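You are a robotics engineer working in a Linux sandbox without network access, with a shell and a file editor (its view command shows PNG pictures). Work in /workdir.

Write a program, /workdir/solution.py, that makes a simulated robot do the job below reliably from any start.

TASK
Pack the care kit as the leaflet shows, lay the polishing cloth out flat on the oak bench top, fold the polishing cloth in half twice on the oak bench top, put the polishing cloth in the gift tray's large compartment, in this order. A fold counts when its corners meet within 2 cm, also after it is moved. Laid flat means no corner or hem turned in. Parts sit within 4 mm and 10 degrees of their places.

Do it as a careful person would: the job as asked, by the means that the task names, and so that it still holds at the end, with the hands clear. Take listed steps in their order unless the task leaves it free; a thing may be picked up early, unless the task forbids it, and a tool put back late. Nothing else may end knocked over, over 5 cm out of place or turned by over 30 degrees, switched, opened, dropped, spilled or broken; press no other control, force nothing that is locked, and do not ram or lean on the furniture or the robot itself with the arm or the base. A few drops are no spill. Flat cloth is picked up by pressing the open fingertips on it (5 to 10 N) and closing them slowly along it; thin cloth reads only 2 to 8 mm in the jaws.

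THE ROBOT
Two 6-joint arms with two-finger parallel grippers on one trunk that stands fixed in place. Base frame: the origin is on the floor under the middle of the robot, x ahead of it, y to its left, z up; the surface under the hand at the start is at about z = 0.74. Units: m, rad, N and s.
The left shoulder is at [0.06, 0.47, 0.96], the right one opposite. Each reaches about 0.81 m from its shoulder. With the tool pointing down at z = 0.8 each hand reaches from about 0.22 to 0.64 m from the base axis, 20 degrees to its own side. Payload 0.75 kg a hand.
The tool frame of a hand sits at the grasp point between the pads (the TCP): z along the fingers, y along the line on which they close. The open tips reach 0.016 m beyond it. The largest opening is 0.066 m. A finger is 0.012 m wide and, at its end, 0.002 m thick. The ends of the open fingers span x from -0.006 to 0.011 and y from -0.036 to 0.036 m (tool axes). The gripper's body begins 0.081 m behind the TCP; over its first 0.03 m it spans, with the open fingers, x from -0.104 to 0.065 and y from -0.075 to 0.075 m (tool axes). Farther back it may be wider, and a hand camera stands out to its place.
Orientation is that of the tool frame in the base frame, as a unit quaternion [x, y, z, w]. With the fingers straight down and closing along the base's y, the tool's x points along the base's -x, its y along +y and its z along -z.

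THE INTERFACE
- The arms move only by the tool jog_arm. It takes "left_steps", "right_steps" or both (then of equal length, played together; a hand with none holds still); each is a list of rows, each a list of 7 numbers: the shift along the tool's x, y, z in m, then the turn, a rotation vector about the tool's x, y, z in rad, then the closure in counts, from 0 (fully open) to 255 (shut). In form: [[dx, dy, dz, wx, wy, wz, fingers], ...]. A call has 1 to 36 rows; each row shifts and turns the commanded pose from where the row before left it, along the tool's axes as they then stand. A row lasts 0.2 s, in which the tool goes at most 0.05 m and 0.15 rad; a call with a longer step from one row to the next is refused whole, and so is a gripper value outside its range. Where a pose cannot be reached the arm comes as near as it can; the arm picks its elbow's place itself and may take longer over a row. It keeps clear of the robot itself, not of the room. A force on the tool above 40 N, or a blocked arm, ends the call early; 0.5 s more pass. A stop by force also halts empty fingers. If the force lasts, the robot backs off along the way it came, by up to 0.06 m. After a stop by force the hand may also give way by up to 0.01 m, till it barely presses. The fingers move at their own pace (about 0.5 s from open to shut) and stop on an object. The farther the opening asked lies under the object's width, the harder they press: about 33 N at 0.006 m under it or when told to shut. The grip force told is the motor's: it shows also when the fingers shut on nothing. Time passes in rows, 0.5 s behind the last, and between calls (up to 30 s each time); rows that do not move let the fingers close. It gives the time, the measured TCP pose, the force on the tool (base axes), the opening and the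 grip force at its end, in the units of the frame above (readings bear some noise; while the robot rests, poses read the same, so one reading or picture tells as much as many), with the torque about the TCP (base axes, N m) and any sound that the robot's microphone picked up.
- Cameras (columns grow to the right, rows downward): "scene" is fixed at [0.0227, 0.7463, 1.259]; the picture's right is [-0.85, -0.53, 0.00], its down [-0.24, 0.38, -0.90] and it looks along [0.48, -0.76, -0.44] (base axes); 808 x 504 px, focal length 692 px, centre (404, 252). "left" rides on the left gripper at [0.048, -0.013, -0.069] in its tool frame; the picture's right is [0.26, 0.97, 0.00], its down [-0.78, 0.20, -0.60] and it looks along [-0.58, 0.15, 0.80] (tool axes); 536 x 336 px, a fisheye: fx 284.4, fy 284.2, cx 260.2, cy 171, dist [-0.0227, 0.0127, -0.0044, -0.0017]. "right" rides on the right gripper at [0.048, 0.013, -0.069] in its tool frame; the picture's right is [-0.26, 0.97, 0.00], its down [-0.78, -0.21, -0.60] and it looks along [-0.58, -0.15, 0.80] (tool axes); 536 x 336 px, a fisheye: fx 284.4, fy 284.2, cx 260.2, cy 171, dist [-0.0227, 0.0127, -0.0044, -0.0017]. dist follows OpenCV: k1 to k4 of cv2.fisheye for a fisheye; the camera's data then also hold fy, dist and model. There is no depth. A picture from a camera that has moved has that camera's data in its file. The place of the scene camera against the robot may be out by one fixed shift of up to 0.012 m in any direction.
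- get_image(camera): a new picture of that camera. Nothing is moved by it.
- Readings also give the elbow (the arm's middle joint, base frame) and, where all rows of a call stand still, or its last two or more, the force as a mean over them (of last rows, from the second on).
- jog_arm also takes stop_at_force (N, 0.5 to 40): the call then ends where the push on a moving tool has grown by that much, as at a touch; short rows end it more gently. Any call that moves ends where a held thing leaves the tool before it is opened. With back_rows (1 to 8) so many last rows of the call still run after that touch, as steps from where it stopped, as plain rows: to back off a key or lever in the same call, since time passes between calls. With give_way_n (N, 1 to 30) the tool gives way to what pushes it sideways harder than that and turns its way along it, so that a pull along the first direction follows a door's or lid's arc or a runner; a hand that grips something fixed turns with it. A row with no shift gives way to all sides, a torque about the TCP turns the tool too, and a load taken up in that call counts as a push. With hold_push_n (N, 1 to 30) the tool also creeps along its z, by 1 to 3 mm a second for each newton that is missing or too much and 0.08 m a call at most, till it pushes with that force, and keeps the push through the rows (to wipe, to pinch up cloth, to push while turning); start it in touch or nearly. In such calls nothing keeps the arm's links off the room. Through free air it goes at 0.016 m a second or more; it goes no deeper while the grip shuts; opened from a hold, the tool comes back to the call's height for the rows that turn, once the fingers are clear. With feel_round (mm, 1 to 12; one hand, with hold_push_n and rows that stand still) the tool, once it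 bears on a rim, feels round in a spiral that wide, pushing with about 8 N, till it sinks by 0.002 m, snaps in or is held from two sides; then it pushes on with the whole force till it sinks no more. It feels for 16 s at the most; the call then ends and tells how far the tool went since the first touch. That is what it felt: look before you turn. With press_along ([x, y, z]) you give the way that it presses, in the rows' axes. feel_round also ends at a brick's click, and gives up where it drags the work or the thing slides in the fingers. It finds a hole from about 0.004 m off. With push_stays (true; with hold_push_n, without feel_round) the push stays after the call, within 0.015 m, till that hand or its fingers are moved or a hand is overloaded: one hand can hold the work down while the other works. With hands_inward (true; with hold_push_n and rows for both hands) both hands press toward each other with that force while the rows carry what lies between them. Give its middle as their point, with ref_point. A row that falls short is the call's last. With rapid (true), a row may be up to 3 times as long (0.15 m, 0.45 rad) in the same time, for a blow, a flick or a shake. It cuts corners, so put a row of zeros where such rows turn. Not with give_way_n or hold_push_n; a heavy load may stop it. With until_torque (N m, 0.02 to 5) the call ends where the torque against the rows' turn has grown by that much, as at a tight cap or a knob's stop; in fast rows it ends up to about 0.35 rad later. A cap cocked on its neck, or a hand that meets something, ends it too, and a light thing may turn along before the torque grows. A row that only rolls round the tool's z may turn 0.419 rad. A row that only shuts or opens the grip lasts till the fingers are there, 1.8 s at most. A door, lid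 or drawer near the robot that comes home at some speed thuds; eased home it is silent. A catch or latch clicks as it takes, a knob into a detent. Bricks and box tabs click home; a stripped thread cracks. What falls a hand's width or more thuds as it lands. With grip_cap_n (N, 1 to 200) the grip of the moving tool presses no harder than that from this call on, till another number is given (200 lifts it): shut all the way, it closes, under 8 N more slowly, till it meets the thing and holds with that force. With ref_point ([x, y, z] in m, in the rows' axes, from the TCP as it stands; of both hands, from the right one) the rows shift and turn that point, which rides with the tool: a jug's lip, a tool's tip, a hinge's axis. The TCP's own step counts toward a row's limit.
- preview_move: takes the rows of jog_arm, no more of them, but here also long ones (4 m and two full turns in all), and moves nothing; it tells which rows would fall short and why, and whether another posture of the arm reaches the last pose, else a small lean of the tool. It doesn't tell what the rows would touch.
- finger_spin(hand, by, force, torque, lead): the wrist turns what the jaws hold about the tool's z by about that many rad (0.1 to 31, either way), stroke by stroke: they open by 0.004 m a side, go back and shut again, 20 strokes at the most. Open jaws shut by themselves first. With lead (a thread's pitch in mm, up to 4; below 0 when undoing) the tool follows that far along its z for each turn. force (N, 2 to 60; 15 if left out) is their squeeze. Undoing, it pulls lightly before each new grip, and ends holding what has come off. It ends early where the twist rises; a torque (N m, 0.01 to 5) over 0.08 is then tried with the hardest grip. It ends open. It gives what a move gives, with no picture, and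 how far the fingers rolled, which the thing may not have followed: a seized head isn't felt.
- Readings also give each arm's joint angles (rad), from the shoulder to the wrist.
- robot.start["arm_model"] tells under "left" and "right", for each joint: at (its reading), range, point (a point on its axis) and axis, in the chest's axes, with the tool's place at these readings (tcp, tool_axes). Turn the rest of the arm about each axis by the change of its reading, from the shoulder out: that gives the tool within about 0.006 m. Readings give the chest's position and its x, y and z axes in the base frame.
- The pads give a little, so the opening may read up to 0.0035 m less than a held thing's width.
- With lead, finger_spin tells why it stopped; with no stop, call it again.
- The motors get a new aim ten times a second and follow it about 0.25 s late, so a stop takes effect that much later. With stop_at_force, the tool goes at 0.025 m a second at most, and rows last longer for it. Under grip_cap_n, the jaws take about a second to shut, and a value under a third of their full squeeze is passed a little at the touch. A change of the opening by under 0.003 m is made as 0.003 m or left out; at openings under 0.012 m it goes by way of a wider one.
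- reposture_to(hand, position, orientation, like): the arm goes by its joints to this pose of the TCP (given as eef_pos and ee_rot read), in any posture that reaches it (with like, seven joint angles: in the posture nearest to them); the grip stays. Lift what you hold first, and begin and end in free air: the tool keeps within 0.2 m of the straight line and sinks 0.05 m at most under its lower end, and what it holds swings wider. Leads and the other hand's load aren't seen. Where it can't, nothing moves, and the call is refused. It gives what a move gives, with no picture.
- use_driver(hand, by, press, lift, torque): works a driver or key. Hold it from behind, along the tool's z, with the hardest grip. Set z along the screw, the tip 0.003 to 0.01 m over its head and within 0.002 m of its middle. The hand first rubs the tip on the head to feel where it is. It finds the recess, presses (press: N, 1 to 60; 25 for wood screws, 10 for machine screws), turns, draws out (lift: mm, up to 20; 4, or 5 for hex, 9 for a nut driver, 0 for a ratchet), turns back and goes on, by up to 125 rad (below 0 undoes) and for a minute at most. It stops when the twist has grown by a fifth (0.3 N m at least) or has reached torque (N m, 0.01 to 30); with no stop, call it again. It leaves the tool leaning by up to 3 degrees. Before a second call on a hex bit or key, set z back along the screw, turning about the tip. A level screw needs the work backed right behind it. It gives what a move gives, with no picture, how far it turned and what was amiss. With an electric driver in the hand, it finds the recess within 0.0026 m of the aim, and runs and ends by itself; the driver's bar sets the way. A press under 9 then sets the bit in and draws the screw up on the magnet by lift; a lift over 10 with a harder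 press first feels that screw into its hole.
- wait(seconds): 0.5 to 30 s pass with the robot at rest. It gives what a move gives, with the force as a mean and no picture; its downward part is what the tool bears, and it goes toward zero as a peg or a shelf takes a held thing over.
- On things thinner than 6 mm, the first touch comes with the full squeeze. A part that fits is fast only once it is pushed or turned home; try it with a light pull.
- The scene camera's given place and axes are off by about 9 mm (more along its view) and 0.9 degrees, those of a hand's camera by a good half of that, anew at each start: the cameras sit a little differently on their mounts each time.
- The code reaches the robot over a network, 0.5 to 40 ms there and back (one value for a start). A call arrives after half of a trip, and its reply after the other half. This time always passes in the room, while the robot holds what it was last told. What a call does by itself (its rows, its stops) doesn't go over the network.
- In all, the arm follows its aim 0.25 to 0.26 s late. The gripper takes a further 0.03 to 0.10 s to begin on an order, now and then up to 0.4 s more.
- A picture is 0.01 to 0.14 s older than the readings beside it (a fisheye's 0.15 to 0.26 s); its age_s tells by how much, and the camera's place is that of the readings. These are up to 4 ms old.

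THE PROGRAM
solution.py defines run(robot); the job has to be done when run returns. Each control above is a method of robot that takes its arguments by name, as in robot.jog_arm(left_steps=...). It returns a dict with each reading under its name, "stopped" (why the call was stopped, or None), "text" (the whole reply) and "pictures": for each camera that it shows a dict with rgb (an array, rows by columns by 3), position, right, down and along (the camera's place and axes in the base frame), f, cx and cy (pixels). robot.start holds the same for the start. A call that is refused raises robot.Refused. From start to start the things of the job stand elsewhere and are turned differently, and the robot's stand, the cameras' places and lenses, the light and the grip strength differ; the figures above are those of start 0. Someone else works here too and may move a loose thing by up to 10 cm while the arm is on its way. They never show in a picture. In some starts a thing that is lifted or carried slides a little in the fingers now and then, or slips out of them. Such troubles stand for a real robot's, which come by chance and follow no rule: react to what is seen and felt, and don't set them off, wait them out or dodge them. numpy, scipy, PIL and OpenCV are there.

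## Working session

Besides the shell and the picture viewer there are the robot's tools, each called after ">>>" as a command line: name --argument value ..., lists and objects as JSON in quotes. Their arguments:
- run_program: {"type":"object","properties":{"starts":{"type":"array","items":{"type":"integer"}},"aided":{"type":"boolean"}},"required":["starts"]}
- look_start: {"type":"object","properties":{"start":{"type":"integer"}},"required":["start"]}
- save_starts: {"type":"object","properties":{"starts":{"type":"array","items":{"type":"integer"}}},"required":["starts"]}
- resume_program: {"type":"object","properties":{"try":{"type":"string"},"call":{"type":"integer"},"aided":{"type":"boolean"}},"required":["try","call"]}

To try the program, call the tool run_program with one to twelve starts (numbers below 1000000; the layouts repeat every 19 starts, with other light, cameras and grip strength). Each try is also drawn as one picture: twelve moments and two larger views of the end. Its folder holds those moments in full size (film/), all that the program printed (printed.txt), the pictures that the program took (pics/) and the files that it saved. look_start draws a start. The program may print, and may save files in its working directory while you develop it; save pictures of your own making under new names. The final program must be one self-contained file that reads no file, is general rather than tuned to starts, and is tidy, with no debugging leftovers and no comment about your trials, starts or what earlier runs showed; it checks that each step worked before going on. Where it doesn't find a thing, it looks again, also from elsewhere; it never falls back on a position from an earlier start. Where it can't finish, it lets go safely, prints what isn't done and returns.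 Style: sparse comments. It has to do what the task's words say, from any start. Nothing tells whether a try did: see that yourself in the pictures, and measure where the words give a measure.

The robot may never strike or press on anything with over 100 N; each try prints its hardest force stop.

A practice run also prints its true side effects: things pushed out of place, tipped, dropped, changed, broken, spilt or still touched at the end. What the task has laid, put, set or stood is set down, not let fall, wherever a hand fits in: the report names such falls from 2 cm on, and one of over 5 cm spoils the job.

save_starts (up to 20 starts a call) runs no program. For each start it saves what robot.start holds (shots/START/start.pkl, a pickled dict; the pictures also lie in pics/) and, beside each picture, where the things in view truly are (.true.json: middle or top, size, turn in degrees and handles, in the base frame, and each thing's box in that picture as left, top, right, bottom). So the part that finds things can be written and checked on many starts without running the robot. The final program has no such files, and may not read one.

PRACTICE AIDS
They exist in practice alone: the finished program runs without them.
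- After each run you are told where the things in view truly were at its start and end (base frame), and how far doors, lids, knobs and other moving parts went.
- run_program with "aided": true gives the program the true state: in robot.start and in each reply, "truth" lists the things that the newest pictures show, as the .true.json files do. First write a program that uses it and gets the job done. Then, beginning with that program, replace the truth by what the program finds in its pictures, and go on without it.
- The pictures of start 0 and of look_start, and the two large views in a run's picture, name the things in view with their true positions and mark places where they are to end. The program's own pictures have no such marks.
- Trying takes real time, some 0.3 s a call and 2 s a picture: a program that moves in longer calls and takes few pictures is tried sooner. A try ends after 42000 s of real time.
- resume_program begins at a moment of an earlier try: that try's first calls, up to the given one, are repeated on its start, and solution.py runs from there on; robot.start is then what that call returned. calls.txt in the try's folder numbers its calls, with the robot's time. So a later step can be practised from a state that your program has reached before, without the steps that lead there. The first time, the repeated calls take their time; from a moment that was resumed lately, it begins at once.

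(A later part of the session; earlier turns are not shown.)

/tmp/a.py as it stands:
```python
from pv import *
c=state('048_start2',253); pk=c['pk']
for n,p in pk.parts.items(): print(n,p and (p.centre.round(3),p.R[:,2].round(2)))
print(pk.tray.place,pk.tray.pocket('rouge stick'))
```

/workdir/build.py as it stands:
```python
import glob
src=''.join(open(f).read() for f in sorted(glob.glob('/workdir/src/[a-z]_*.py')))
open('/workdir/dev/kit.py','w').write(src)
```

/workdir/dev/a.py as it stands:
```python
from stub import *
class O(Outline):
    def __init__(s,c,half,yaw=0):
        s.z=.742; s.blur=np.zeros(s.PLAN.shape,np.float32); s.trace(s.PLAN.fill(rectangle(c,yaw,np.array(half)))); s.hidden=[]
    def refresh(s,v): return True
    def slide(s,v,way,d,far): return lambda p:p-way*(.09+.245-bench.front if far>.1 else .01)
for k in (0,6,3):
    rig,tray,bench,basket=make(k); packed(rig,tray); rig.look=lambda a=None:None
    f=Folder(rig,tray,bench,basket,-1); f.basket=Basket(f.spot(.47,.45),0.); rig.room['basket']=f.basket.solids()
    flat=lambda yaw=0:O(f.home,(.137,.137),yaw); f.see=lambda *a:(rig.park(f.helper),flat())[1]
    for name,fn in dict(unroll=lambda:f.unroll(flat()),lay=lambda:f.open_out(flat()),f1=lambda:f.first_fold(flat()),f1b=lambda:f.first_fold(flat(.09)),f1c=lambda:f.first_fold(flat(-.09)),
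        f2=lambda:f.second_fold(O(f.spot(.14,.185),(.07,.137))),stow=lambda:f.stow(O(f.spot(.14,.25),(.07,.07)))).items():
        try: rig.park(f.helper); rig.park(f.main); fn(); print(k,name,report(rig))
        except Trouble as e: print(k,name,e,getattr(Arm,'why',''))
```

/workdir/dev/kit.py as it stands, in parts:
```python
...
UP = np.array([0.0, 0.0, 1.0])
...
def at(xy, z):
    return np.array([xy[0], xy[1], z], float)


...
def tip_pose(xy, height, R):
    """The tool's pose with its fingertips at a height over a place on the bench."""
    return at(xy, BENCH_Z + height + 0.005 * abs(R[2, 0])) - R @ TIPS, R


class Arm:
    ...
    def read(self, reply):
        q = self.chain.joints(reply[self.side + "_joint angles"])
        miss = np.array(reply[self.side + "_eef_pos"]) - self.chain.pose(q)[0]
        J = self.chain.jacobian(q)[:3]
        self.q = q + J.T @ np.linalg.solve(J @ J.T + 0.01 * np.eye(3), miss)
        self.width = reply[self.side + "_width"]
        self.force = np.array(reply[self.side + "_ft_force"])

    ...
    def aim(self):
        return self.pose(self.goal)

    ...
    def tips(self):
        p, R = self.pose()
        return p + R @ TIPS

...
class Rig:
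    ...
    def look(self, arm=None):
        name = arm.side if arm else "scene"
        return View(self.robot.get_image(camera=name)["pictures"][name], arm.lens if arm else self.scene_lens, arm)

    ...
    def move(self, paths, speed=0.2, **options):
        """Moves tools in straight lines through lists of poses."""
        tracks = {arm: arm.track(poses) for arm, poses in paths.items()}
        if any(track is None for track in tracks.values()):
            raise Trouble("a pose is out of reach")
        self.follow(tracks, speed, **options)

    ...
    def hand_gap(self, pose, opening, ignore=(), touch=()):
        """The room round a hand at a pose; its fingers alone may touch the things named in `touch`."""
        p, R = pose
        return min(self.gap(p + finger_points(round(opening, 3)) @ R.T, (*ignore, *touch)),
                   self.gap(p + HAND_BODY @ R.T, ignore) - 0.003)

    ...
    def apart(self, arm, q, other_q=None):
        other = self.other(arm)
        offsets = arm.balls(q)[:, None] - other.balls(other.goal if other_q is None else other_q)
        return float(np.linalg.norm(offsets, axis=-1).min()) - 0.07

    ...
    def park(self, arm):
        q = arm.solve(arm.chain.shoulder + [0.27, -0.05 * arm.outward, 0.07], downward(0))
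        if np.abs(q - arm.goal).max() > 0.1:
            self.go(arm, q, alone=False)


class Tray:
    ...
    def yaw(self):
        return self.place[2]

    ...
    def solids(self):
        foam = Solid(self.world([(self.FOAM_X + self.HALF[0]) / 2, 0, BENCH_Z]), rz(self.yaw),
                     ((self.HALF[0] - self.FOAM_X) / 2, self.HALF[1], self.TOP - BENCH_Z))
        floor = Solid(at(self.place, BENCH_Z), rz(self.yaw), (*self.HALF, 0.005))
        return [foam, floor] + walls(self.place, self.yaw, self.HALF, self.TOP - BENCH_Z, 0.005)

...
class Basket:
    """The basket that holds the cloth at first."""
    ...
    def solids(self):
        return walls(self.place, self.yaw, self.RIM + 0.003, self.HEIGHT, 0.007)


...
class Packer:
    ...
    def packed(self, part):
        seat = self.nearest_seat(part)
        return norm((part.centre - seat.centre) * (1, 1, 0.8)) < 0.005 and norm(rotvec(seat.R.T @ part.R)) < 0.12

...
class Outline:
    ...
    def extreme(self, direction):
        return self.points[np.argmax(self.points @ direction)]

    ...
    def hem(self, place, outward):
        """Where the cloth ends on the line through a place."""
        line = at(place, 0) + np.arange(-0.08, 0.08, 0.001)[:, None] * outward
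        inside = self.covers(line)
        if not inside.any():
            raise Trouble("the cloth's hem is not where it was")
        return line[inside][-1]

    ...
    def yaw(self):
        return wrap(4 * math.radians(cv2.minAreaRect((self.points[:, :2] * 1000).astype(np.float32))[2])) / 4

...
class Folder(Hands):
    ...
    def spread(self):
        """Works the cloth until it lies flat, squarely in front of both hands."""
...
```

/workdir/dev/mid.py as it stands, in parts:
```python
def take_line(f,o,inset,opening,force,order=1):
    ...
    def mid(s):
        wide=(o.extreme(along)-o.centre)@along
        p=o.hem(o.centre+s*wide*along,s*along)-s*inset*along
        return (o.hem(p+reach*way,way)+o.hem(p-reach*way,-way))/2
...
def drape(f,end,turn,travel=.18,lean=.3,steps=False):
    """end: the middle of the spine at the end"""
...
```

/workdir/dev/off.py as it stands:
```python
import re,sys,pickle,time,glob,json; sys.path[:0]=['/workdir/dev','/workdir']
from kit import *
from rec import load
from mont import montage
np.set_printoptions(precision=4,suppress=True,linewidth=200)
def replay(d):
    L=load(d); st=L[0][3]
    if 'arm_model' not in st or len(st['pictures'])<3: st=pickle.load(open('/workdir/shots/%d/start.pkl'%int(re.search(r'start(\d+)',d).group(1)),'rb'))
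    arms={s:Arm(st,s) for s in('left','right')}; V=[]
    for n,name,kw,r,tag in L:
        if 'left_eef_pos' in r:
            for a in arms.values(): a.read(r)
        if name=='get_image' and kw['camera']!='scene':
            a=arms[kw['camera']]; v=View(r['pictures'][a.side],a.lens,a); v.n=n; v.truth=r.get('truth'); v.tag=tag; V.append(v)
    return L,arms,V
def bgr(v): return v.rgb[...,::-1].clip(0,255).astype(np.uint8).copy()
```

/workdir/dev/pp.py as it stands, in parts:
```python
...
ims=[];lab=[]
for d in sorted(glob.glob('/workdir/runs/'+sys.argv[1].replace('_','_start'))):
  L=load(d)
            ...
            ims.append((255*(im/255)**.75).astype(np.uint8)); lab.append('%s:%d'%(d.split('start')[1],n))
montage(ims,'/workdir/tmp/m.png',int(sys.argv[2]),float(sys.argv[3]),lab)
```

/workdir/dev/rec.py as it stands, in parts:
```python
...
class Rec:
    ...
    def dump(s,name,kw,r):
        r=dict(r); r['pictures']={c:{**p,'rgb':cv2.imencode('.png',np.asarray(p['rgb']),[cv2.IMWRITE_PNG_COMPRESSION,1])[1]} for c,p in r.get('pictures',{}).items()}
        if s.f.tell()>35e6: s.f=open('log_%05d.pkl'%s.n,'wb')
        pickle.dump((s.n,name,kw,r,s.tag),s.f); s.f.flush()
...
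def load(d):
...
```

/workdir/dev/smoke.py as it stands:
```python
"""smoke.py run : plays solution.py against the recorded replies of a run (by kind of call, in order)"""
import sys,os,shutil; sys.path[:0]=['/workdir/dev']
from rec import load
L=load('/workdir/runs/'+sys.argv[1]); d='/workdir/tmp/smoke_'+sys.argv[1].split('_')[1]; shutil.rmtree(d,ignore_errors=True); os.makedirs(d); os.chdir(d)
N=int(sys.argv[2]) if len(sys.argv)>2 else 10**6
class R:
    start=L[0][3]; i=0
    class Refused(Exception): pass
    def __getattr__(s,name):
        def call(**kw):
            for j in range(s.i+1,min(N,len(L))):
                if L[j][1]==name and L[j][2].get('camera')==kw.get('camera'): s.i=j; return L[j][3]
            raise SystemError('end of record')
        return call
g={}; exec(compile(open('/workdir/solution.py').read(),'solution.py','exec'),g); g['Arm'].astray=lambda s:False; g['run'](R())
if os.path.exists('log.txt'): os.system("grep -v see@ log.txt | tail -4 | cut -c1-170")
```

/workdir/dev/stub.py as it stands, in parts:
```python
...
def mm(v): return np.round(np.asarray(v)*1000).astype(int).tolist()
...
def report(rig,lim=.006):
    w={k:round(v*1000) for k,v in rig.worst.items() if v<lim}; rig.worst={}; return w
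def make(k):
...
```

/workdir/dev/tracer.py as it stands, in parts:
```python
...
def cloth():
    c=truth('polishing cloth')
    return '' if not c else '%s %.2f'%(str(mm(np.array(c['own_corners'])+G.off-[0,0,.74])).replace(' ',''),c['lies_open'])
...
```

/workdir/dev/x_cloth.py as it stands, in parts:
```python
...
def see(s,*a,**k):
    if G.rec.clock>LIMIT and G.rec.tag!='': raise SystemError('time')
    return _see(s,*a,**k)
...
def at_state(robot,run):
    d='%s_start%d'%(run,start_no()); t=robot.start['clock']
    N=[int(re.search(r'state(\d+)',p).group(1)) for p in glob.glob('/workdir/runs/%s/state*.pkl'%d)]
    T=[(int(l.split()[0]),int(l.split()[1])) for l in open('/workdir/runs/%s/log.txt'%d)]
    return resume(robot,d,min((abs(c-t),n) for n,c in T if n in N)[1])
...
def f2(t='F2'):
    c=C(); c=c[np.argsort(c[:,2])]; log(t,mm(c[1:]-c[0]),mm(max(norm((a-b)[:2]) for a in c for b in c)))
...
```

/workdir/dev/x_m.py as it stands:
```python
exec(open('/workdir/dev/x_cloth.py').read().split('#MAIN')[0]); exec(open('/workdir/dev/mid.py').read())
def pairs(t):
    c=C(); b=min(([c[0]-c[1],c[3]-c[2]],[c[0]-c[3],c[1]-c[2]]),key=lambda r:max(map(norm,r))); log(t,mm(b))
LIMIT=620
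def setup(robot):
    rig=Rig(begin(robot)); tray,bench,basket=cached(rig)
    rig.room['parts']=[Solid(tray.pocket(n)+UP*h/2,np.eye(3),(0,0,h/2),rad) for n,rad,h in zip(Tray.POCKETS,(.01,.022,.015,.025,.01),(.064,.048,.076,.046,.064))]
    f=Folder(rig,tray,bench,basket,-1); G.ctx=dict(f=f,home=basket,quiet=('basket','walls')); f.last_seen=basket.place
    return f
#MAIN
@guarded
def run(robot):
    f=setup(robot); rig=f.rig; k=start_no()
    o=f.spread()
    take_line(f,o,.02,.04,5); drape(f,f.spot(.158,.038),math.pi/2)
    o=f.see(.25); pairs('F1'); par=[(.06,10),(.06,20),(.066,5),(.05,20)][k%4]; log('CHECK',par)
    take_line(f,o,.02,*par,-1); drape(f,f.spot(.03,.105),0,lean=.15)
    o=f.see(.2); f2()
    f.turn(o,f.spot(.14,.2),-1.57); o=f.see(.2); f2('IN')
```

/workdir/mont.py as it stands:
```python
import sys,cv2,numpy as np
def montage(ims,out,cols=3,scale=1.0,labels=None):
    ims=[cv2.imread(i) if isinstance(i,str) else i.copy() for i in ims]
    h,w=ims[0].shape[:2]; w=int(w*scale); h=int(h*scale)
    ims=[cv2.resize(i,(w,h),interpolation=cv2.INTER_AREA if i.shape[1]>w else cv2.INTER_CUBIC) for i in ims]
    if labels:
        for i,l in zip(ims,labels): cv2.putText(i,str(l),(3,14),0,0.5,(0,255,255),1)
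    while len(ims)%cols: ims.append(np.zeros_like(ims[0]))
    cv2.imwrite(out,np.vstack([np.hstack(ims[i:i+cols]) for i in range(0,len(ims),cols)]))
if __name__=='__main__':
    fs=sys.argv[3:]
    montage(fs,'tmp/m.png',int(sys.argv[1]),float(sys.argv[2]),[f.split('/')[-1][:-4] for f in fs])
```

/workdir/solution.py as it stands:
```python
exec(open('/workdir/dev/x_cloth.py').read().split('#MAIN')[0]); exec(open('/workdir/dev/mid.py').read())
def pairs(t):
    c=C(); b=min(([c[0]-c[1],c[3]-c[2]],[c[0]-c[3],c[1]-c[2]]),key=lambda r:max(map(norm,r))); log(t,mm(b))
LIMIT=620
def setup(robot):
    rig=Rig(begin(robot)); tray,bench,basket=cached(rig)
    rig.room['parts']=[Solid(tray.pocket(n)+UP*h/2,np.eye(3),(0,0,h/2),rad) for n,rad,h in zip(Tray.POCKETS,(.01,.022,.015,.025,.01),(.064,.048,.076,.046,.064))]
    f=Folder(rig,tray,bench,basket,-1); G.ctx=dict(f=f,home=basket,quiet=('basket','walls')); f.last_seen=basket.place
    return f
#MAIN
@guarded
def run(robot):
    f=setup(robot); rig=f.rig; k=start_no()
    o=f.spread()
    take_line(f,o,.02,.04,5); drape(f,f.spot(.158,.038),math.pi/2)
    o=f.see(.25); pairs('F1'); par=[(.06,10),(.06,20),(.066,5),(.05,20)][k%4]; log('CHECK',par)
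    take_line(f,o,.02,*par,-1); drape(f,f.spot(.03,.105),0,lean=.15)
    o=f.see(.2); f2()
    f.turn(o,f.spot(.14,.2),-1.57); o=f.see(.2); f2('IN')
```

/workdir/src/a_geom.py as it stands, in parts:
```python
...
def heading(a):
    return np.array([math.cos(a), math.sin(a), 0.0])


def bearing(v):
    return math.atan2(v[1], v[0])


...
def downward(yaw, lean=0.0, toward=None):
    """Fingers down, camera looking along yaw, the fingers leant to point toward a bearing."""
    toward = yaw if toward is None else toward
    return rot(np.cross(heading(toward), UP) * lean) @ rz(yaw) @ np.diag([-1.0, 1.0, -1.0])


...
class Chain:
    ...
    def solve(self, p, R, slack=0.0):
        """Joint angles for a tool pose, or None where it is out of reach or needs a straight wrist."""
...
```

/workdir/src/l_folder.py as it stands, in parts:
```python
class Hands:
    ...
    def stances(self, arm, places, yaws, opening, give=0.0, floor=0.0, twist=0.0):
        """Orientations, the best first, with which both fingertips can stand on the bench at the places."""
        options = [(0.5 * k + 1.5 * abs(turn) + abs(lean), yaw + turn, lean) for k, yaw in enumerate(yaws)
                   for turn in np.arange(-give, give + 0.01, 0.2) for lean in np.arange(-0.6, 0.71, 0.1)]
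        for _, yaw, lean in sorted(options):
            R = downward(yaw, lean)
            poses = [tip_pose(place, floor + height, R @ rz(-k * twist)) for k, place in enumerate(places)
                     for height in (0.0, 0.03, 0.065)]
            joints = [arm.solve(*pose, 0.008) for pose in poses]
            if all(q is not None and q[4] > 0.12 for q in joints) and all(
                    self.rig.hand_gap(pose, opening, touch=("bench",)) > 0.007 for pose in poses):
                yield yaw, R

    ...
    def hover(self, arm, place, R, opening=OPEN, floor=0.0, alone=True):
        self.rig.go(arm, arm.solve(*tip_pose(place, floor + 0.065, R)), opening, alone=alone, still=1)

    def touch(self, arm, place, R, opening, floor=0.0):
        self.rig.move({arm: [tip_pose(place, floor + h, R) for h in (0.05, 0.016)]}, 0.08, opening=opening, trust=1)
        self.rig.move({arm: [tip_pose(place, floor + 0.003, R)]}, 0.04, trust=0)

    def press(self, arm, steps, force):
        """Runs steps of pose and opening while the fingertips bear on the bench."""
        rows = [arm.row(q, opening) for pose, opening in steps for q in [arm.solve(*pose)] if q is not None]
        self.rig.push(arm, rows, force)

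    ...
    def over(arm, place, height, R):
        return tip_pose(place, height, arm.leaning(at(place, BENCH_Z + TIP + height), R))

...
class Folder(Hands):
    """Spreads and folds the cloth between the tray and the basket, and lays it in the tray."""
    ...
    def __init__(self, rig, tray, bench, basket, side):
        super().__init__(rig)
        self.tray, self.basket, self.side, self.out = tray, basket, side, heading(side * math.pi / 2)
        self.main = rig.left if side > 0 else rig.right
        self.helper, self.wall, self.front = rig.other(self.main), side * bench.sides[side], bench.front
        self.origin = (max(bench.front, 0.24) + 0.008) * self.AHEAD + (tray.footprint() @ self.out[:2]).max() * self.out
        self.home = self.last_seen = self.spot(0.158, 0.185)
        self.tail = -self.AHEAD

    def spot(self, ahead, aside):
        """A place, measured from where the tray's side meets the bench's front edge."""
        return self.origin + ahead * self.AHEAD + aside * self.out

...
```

```bash
cd /workdir/dev
for k in 0 14 3 15 4; do echo $k; sed -n '/CHECK/,/ F2 /p' ../runs/084_start$k/log.txt | grep -E "mid|shut|pic" | sed 's/, /,/g' | awk '{printf "%s %s %s\n",$1,$3,$(NF-1)}'; done
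cat > pr.py <<'E'
"""pr.py cols scale run_start:word:i,j,.. : the i-th pictures after the log line with that word"""
from off import *
ims=[];lab=[]
for spec in sys.argv[3:]:
  pat,word,idx=spec.split(':')
  for d in sorted(glob.glob('/workdir/runs/'+pat.replace('_','_start'))):
    n0=[int(l.split()[0]) for l in open(d+'/log.txt') if word in l]
    if not n0: continue
    P=[(n,c,p) for n,name,kw,r,tag in load(d) if name=='get_image' and n>n0[0] for c,p in r['pictures'].items()]
    for i in map(int,idx.split(',')):
        if i>=len(P): continue
        n,c,p=P[i]; im=p['rgb'][...,::-1]
        im=cv2.resize(im[60:250,430:733],(536,336)) if c=='scene' else im
        ims.append((255*(im/255)**.75).astype(np.uint8)); lab.append('%s:%d'%(d.split('start')[1],n))
montage(ims,'/workdir/tmp/m.png',int(sys.argv[1]),float(sys.argv[2]),lab)
E
python3 pr.py 5 .58 084_0:CHECK:2,3,4,5,8 084_14:CHECK:2,3,4,5,8 084_3:CHECK:2,3,4,5,8 084_15:CHECK:2,3,4,5,8 084_4:CHECK:2,3,4,5,8
```

```text
0
151 mid [[561,-184,2],[282,-185,1],[288,-184,15],[552,-188,10]]
156 shut [[556,-193,1],[323,-209,1],[328,-207,15],[525,-205,8]]
158 shut [[553,-174,1],[319,-198,1],[322,-198,13],[525,-192,4]]
161 pic [[501,-176,1],[367,-206,1],[368,-207,10],[478,-189,7]]
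163 pic [[480,-162,19],[472,-189,42],[459,-197,59],[495,-188,53]]
165 pic [[428,-154,3],[392,-169,1],[361,-178,1],[407,-174,5]]
14
158 mid [[551,-184,3],[277,-188,1],[272,-189,4],[541,-189,8]]
163 shut [[546,-193,3],[315,-206,1],[315,-210,4],[511,-207,6]]
165 shut [[554,-174,2],[307,-185,1],[305,-187,3],[518,-191,6]]
168 pic [[500,-187,5],[356,-190,1],[354,-193,2],[467,-199,9]]
170 pic [[465,-180,13],[461,-171,47],[437,-184,51],[473,-194,53]]
172 pic [[423,-167,4],[379,-167,2],[376,-179,1],[390,-184,11]]
3
164 mid [[556,-189,1],[278,-198,1],[279,-196,10],[546,-193,7]]
169 shut [[550,-197,1],[313,-214,1],[311,-214,8],[524,-205,6]]
171 shut [[551,-188,1],[310,-204,1],[308,-203,7],[527,-195,5]]
174 pic [[493,-210,1],[339,-204,1],[337,-203,5],[470,-211,9]]
176 pic [[478,-216,32],[469,-179,49],[441,-192,47],[492,-208,58]]
178 pic [[408,-197,1],[351,-169,11],[357,-199,1],[389,-198,2]]
15
248 mid [[263,-185,2],[536,-190,20],[538,-181,1],[269,-183,1]]
253 shut [[299,-206,2],[518,-195,13],[532,-185,1],[304,-199,1]]
255 shut [[295,-192,2],[520,-191,14],[533,-180,1],[300,-187,1]]
258 pic [[348,-203,2],[461,-195,5],[479,-185,1],[352,-197,1]]
260 pic [[466,-166,35],[482,-148,50],[467,-151,40],[464,-163,33]]
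262 pic [[393,-191,1],[397,-183,10],[405,-184,1],[403,-191,1]]
4
151 mid [[543,-186,1],[273,-176,1],[271,-179,13],[537,-186,6]]
156 shut [[514,-210,1],[303,-196,1],[312,-205,11],[505,-210,6]]
158 shut [[518,-198,1],[300,-183,1],[306,-192,10],[511,-196,6]]
161 pic [[493,-180,1],[335,-178,1],[344,-194,7],[466,-193,2]]
163 pic [[452,-147,1],[434,-158,27],[422,-185,53],[465,-192,41]]
165 pic [[432,-136,1],[400,-159,4],[366,-197,1],[389,-190,3]]
```

View /workdir/tmp/m.png

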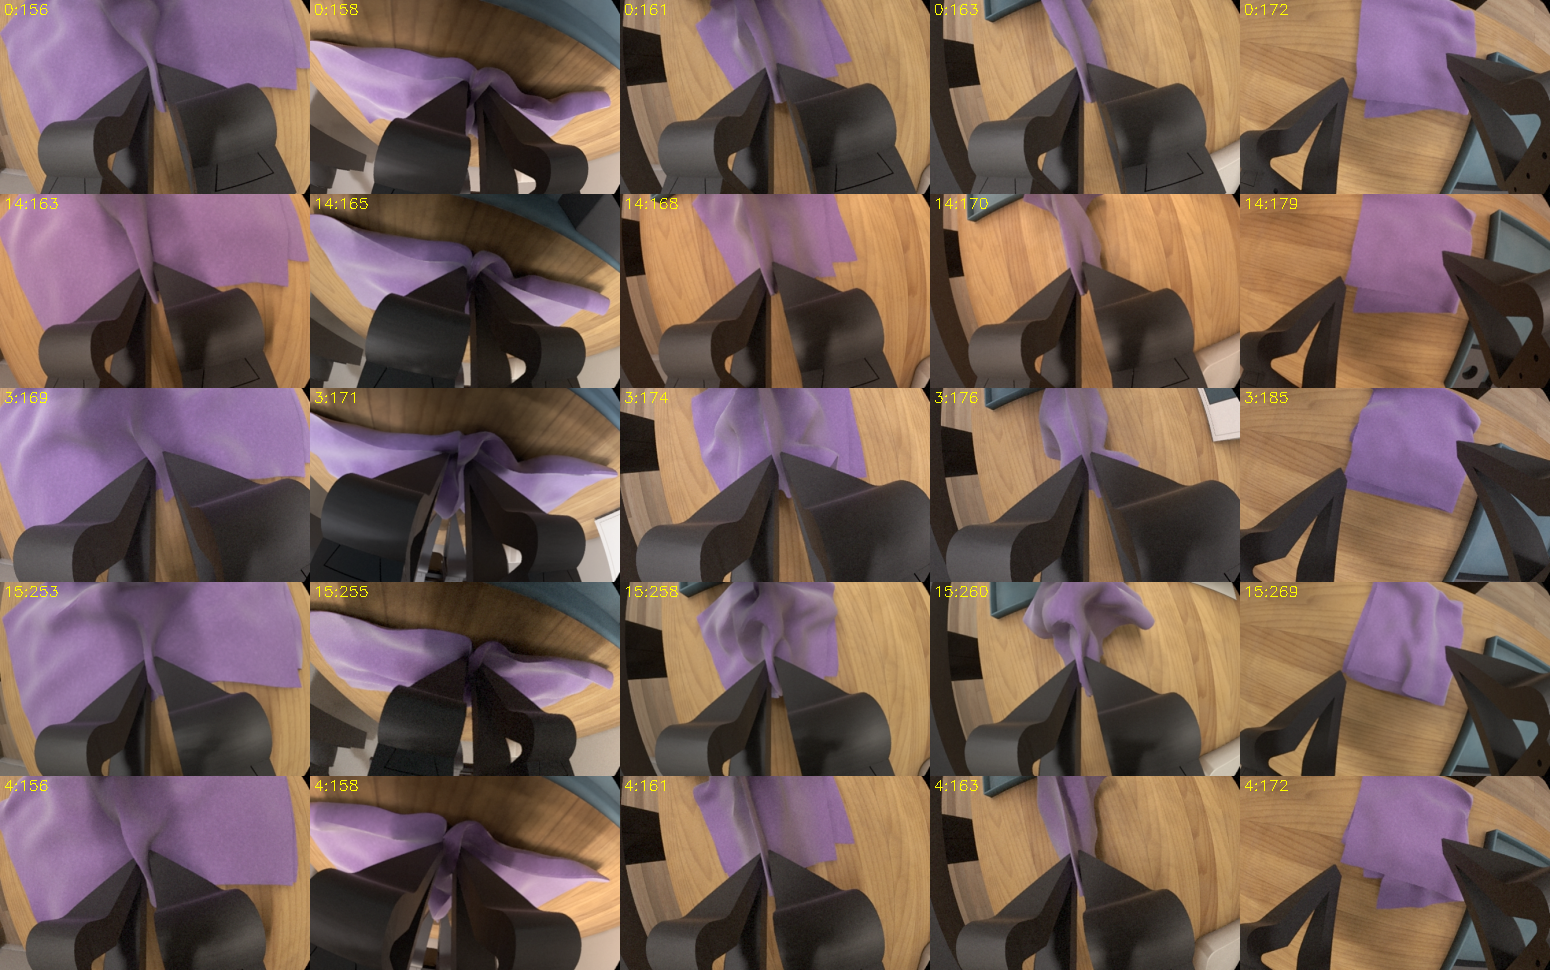

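```bash
cd /workdir/dev; cat >> mid.py <<'E'
def take_strip(f,o,first,pr,pl):
    """pr, pl = (inset,opening,force)"""
    rig,L,Rr=f.rig,f.helper,f.main
    way=heading(o.yaw()); along=np.cross(UP,way)*f.side; reach=o.extreme(way)@way-o.centre@way; wide=(o.extreme(along)-o.centre)@along
    par={L:pl,Rr:pr}; S={L:-1,Rr:1}; yaw=bearing(along)
    def mid(a):
        s=S[a]; p=o.hem(o.centre+s*wide*along,s*along); q=p-s*.03*along
        return (o.hem(q+reach*way,way)+o.hem(q-reach*way,-way))/2+s*(.03-par[a][0])*along
    R={Rr:downward(yaw)}
    R[L]=next(r for lean in np.arange(0,.9,.03) for r in [downward(yaw,lean)] if all(L.solve(*tip_pose(mid(L),h,r),.004) is not None for h in (0,.03,.065)) and rig.hand_gap(tip_pose(mid(L),0,r),pl[1],touch=('bench',))>.003 or lean>.85)
    A,B=(Rr,L) if first=='r' else (L,Rr)
    rig.park(B); f.hover(A,mid(A),R[A],.05,alone=False); o.refresh(rig.look(A)); P={a:mid(a) for a in R}
    log('mid',mm(list(P.values())),R[L][:,2].round(2),cloth())
    def shut(a):
        _,opening,force=par[a]; f.touch(a,P[a],R[a],opening); c0=C(); t0=a.tips()
        widths=[opening]*3+list(np.linspace(opening,0,2+round(opening/.0055)))+[0,0]
        f.press(a,[(a.aim(),w) for w in widths],force); a.opening=0.
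        rig.look(a); log('shut',a.side,'%.1f'%(a.width*1000),mm(a.tips()-P[a]-[0,0,.74]),mm((C()-c0)[np.lexsort((c0[:,2],c0[:,0]>.4))][:,0]),'roll %.3f'%a.pose()[1][2,1],cloth())
    shut(A)
    Q=[B.solve(*tip_pose(P[B],h,R[B])) for h in (0,.03,.065)]; here=at(A.tips(),0)
    for lean in np.arange(0,1.2,.04):
        pose=tip_pose(here,.018,downward(yaw,-S[A]*lean)); q=A.solve(*pose)
        if q is not None and min(rig.apart(A,q,x) for x in Q)>.016: break
    log('lean',round(lean,2),mm(rig.hand_gap(pose,0,touch=('bench',))))
    rig.move({A:[(A.aim()[0]+.012*UP,A.aim()[1]),pose]},.06)
    f.hover(B,P[B],R[B],par[B][1],alone=False); rig.look(B)
    shut(B)
    T={a:at(a.tips(),0) for a in R}
    for lean in np.arange(.2,.9,.03):
        poses={a:f.over(a,T[a],.05,downward(yaw,-S[a]*lean)) for a in R}
        if rig.apart(L,*[a.solve(*poses[a]) for a in (L,Rr)])>.014: break
    rig.move({a:[(a.aim()[0]+.012*UP,a.aim()[1]),poses[a]] for a in R},.06,still=2); log('held',L.width,Rr.width,round(lean,2))
E
sed -i 's/np.arange(-0.6, 0.71, 0.1)/np.arange(-0.6, 0.91, 0.1)/; s/self.spot(0.158, 0.185)/self.spot(0.155, 0.175)/' ../src/l_folder.py; cd ..; python3 build.py; cd dev
cat > k2.py <<'E'
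exec(open('a.py').read().split('for k in')[0]); exec(open('mid.py').read())
pic=lambda *a:0; log=lambda *a:print('  ',*a) if a[0] in('lean','held','mid') else 0; cloth=lambda:''; C=lambda:np.zeros((4,3))
for k in (0,6):
    rig,tray,bench,basket=make(k); packed(rig,tray); rig.look=lambda a=None:None
    f=Folder(rig,tray,bench,basket,-1); f.basket=Basket(f.spot(.47,.45),0.); rig.room['basket']=f.basket.solids()
    for name,fn in dict(t1=lambda:take_line(f,O(f.home,(.137,.137)),.02,.04,5),d1=lambda:drape(f,f.spot(.15,.045),math.pi/2),
      t2=lambda:take_strip(f,O(f.spot(.15,.1),(.137,.069)),'r',(.02,.05,5),(.01,.05,4)),d2=lambda:drape(f,f.spot(.03,.1),0,lean=.15),
      t3=lambda:take_strip(f,O(f.spot(.15,.1),(.137,.069)),'l',(.02,.05,5),(.01,.04,4)),d3=lambda:drape(f,f.spot(.03,.1),0,lean=.15)).items():
        try:
            if name[0]=='t': rig.park(f.helper); rig.park(f.main)
            fn(); print(k,name,report(rig,.012))
        except Trouble as e: print(k,name,e,getattr(Arm,'why',''))
E
python3 k2.py
```

```text
   mid [[415, -82, 0], [415, -316, 0]] [[415, -82, 0], [415, -316, 0]] [ 0.   -0.48 -0.88] [ 0.  0. -1.] 
   held 0.003 0.003
0 t1 {}
0 d1 {}
   mid [[411, -172, 0], [411, -64, 0]] [ 0.   -0.3  -0.96] 
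   lean 0.56 60
   held 0.003 0.003 0.35
0 t2 {}
0 d2 {}
   mid [[411, -172, 0], [411, -64, 0]] [ 0.   -0.3  -0.96] 
   lean 0.68 17
   held 0.003 0.003 0.35
0 t3 {}
0 d3 {}
   mid [[403, -84, 0], [403, -318, 0]] [[403, -84, 0], [403, -318, 0]] [ 0.   -0.39 -0.92] [ 0.  0. -1.] 
   held 0.003 0.003
6 t1 {}
6 d1 {}
   mid [[399, -174, 0], [399, -66, 0]] [ 0.   -0.27 -0.96] 
   lean 0.6 54
   held 0.003 0.003 0.35
6 t2 {}
6 d2 {}
   mid [[399, -174, 0], [399, -66, 0]] [ 0.   -0.27 -0.96] 
   lean 0.68 12
   held 0.003 0.003 0.35
6 t3 {}
6 d3 {}
```

```bash
cd /workdir/dev; python3 - <<'E'
s=open('x_m.py').read()
s=s[:s.index("    o=f.spread()")]+'''    o=f.spread()
    take_line(f,o,.02,.04,5); drape(f,f.spot(.15,.045),math.pi/2)
    o=f.see(.25); pairs('F1'); par=[('r',(.02,.05,5),(.01,.05,4)),('r',(.02,.05,12),(.01,.05,4)),('l',(.02,.05,5),(.01,.04,4))][k%3]; log('CHECK',par)
    take_strip(f,o,*par); drape(f,f.spot(.03,.105),0,lean=.15)
    o=f.see(.2); f2()
'''
open('x_m.py','w').write(s.replace('LIMIT=620','LIMIT=480'))
E
cp x_m.py ../solution.py; python3 smoke.py 065_start1 | tail -1
```

```text
 181  356  EXC Trouble("the cloth's hem is not where it was") [('run', 15), ('take_line', 19), ('mid', 7), ('hem', 1620)]
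```

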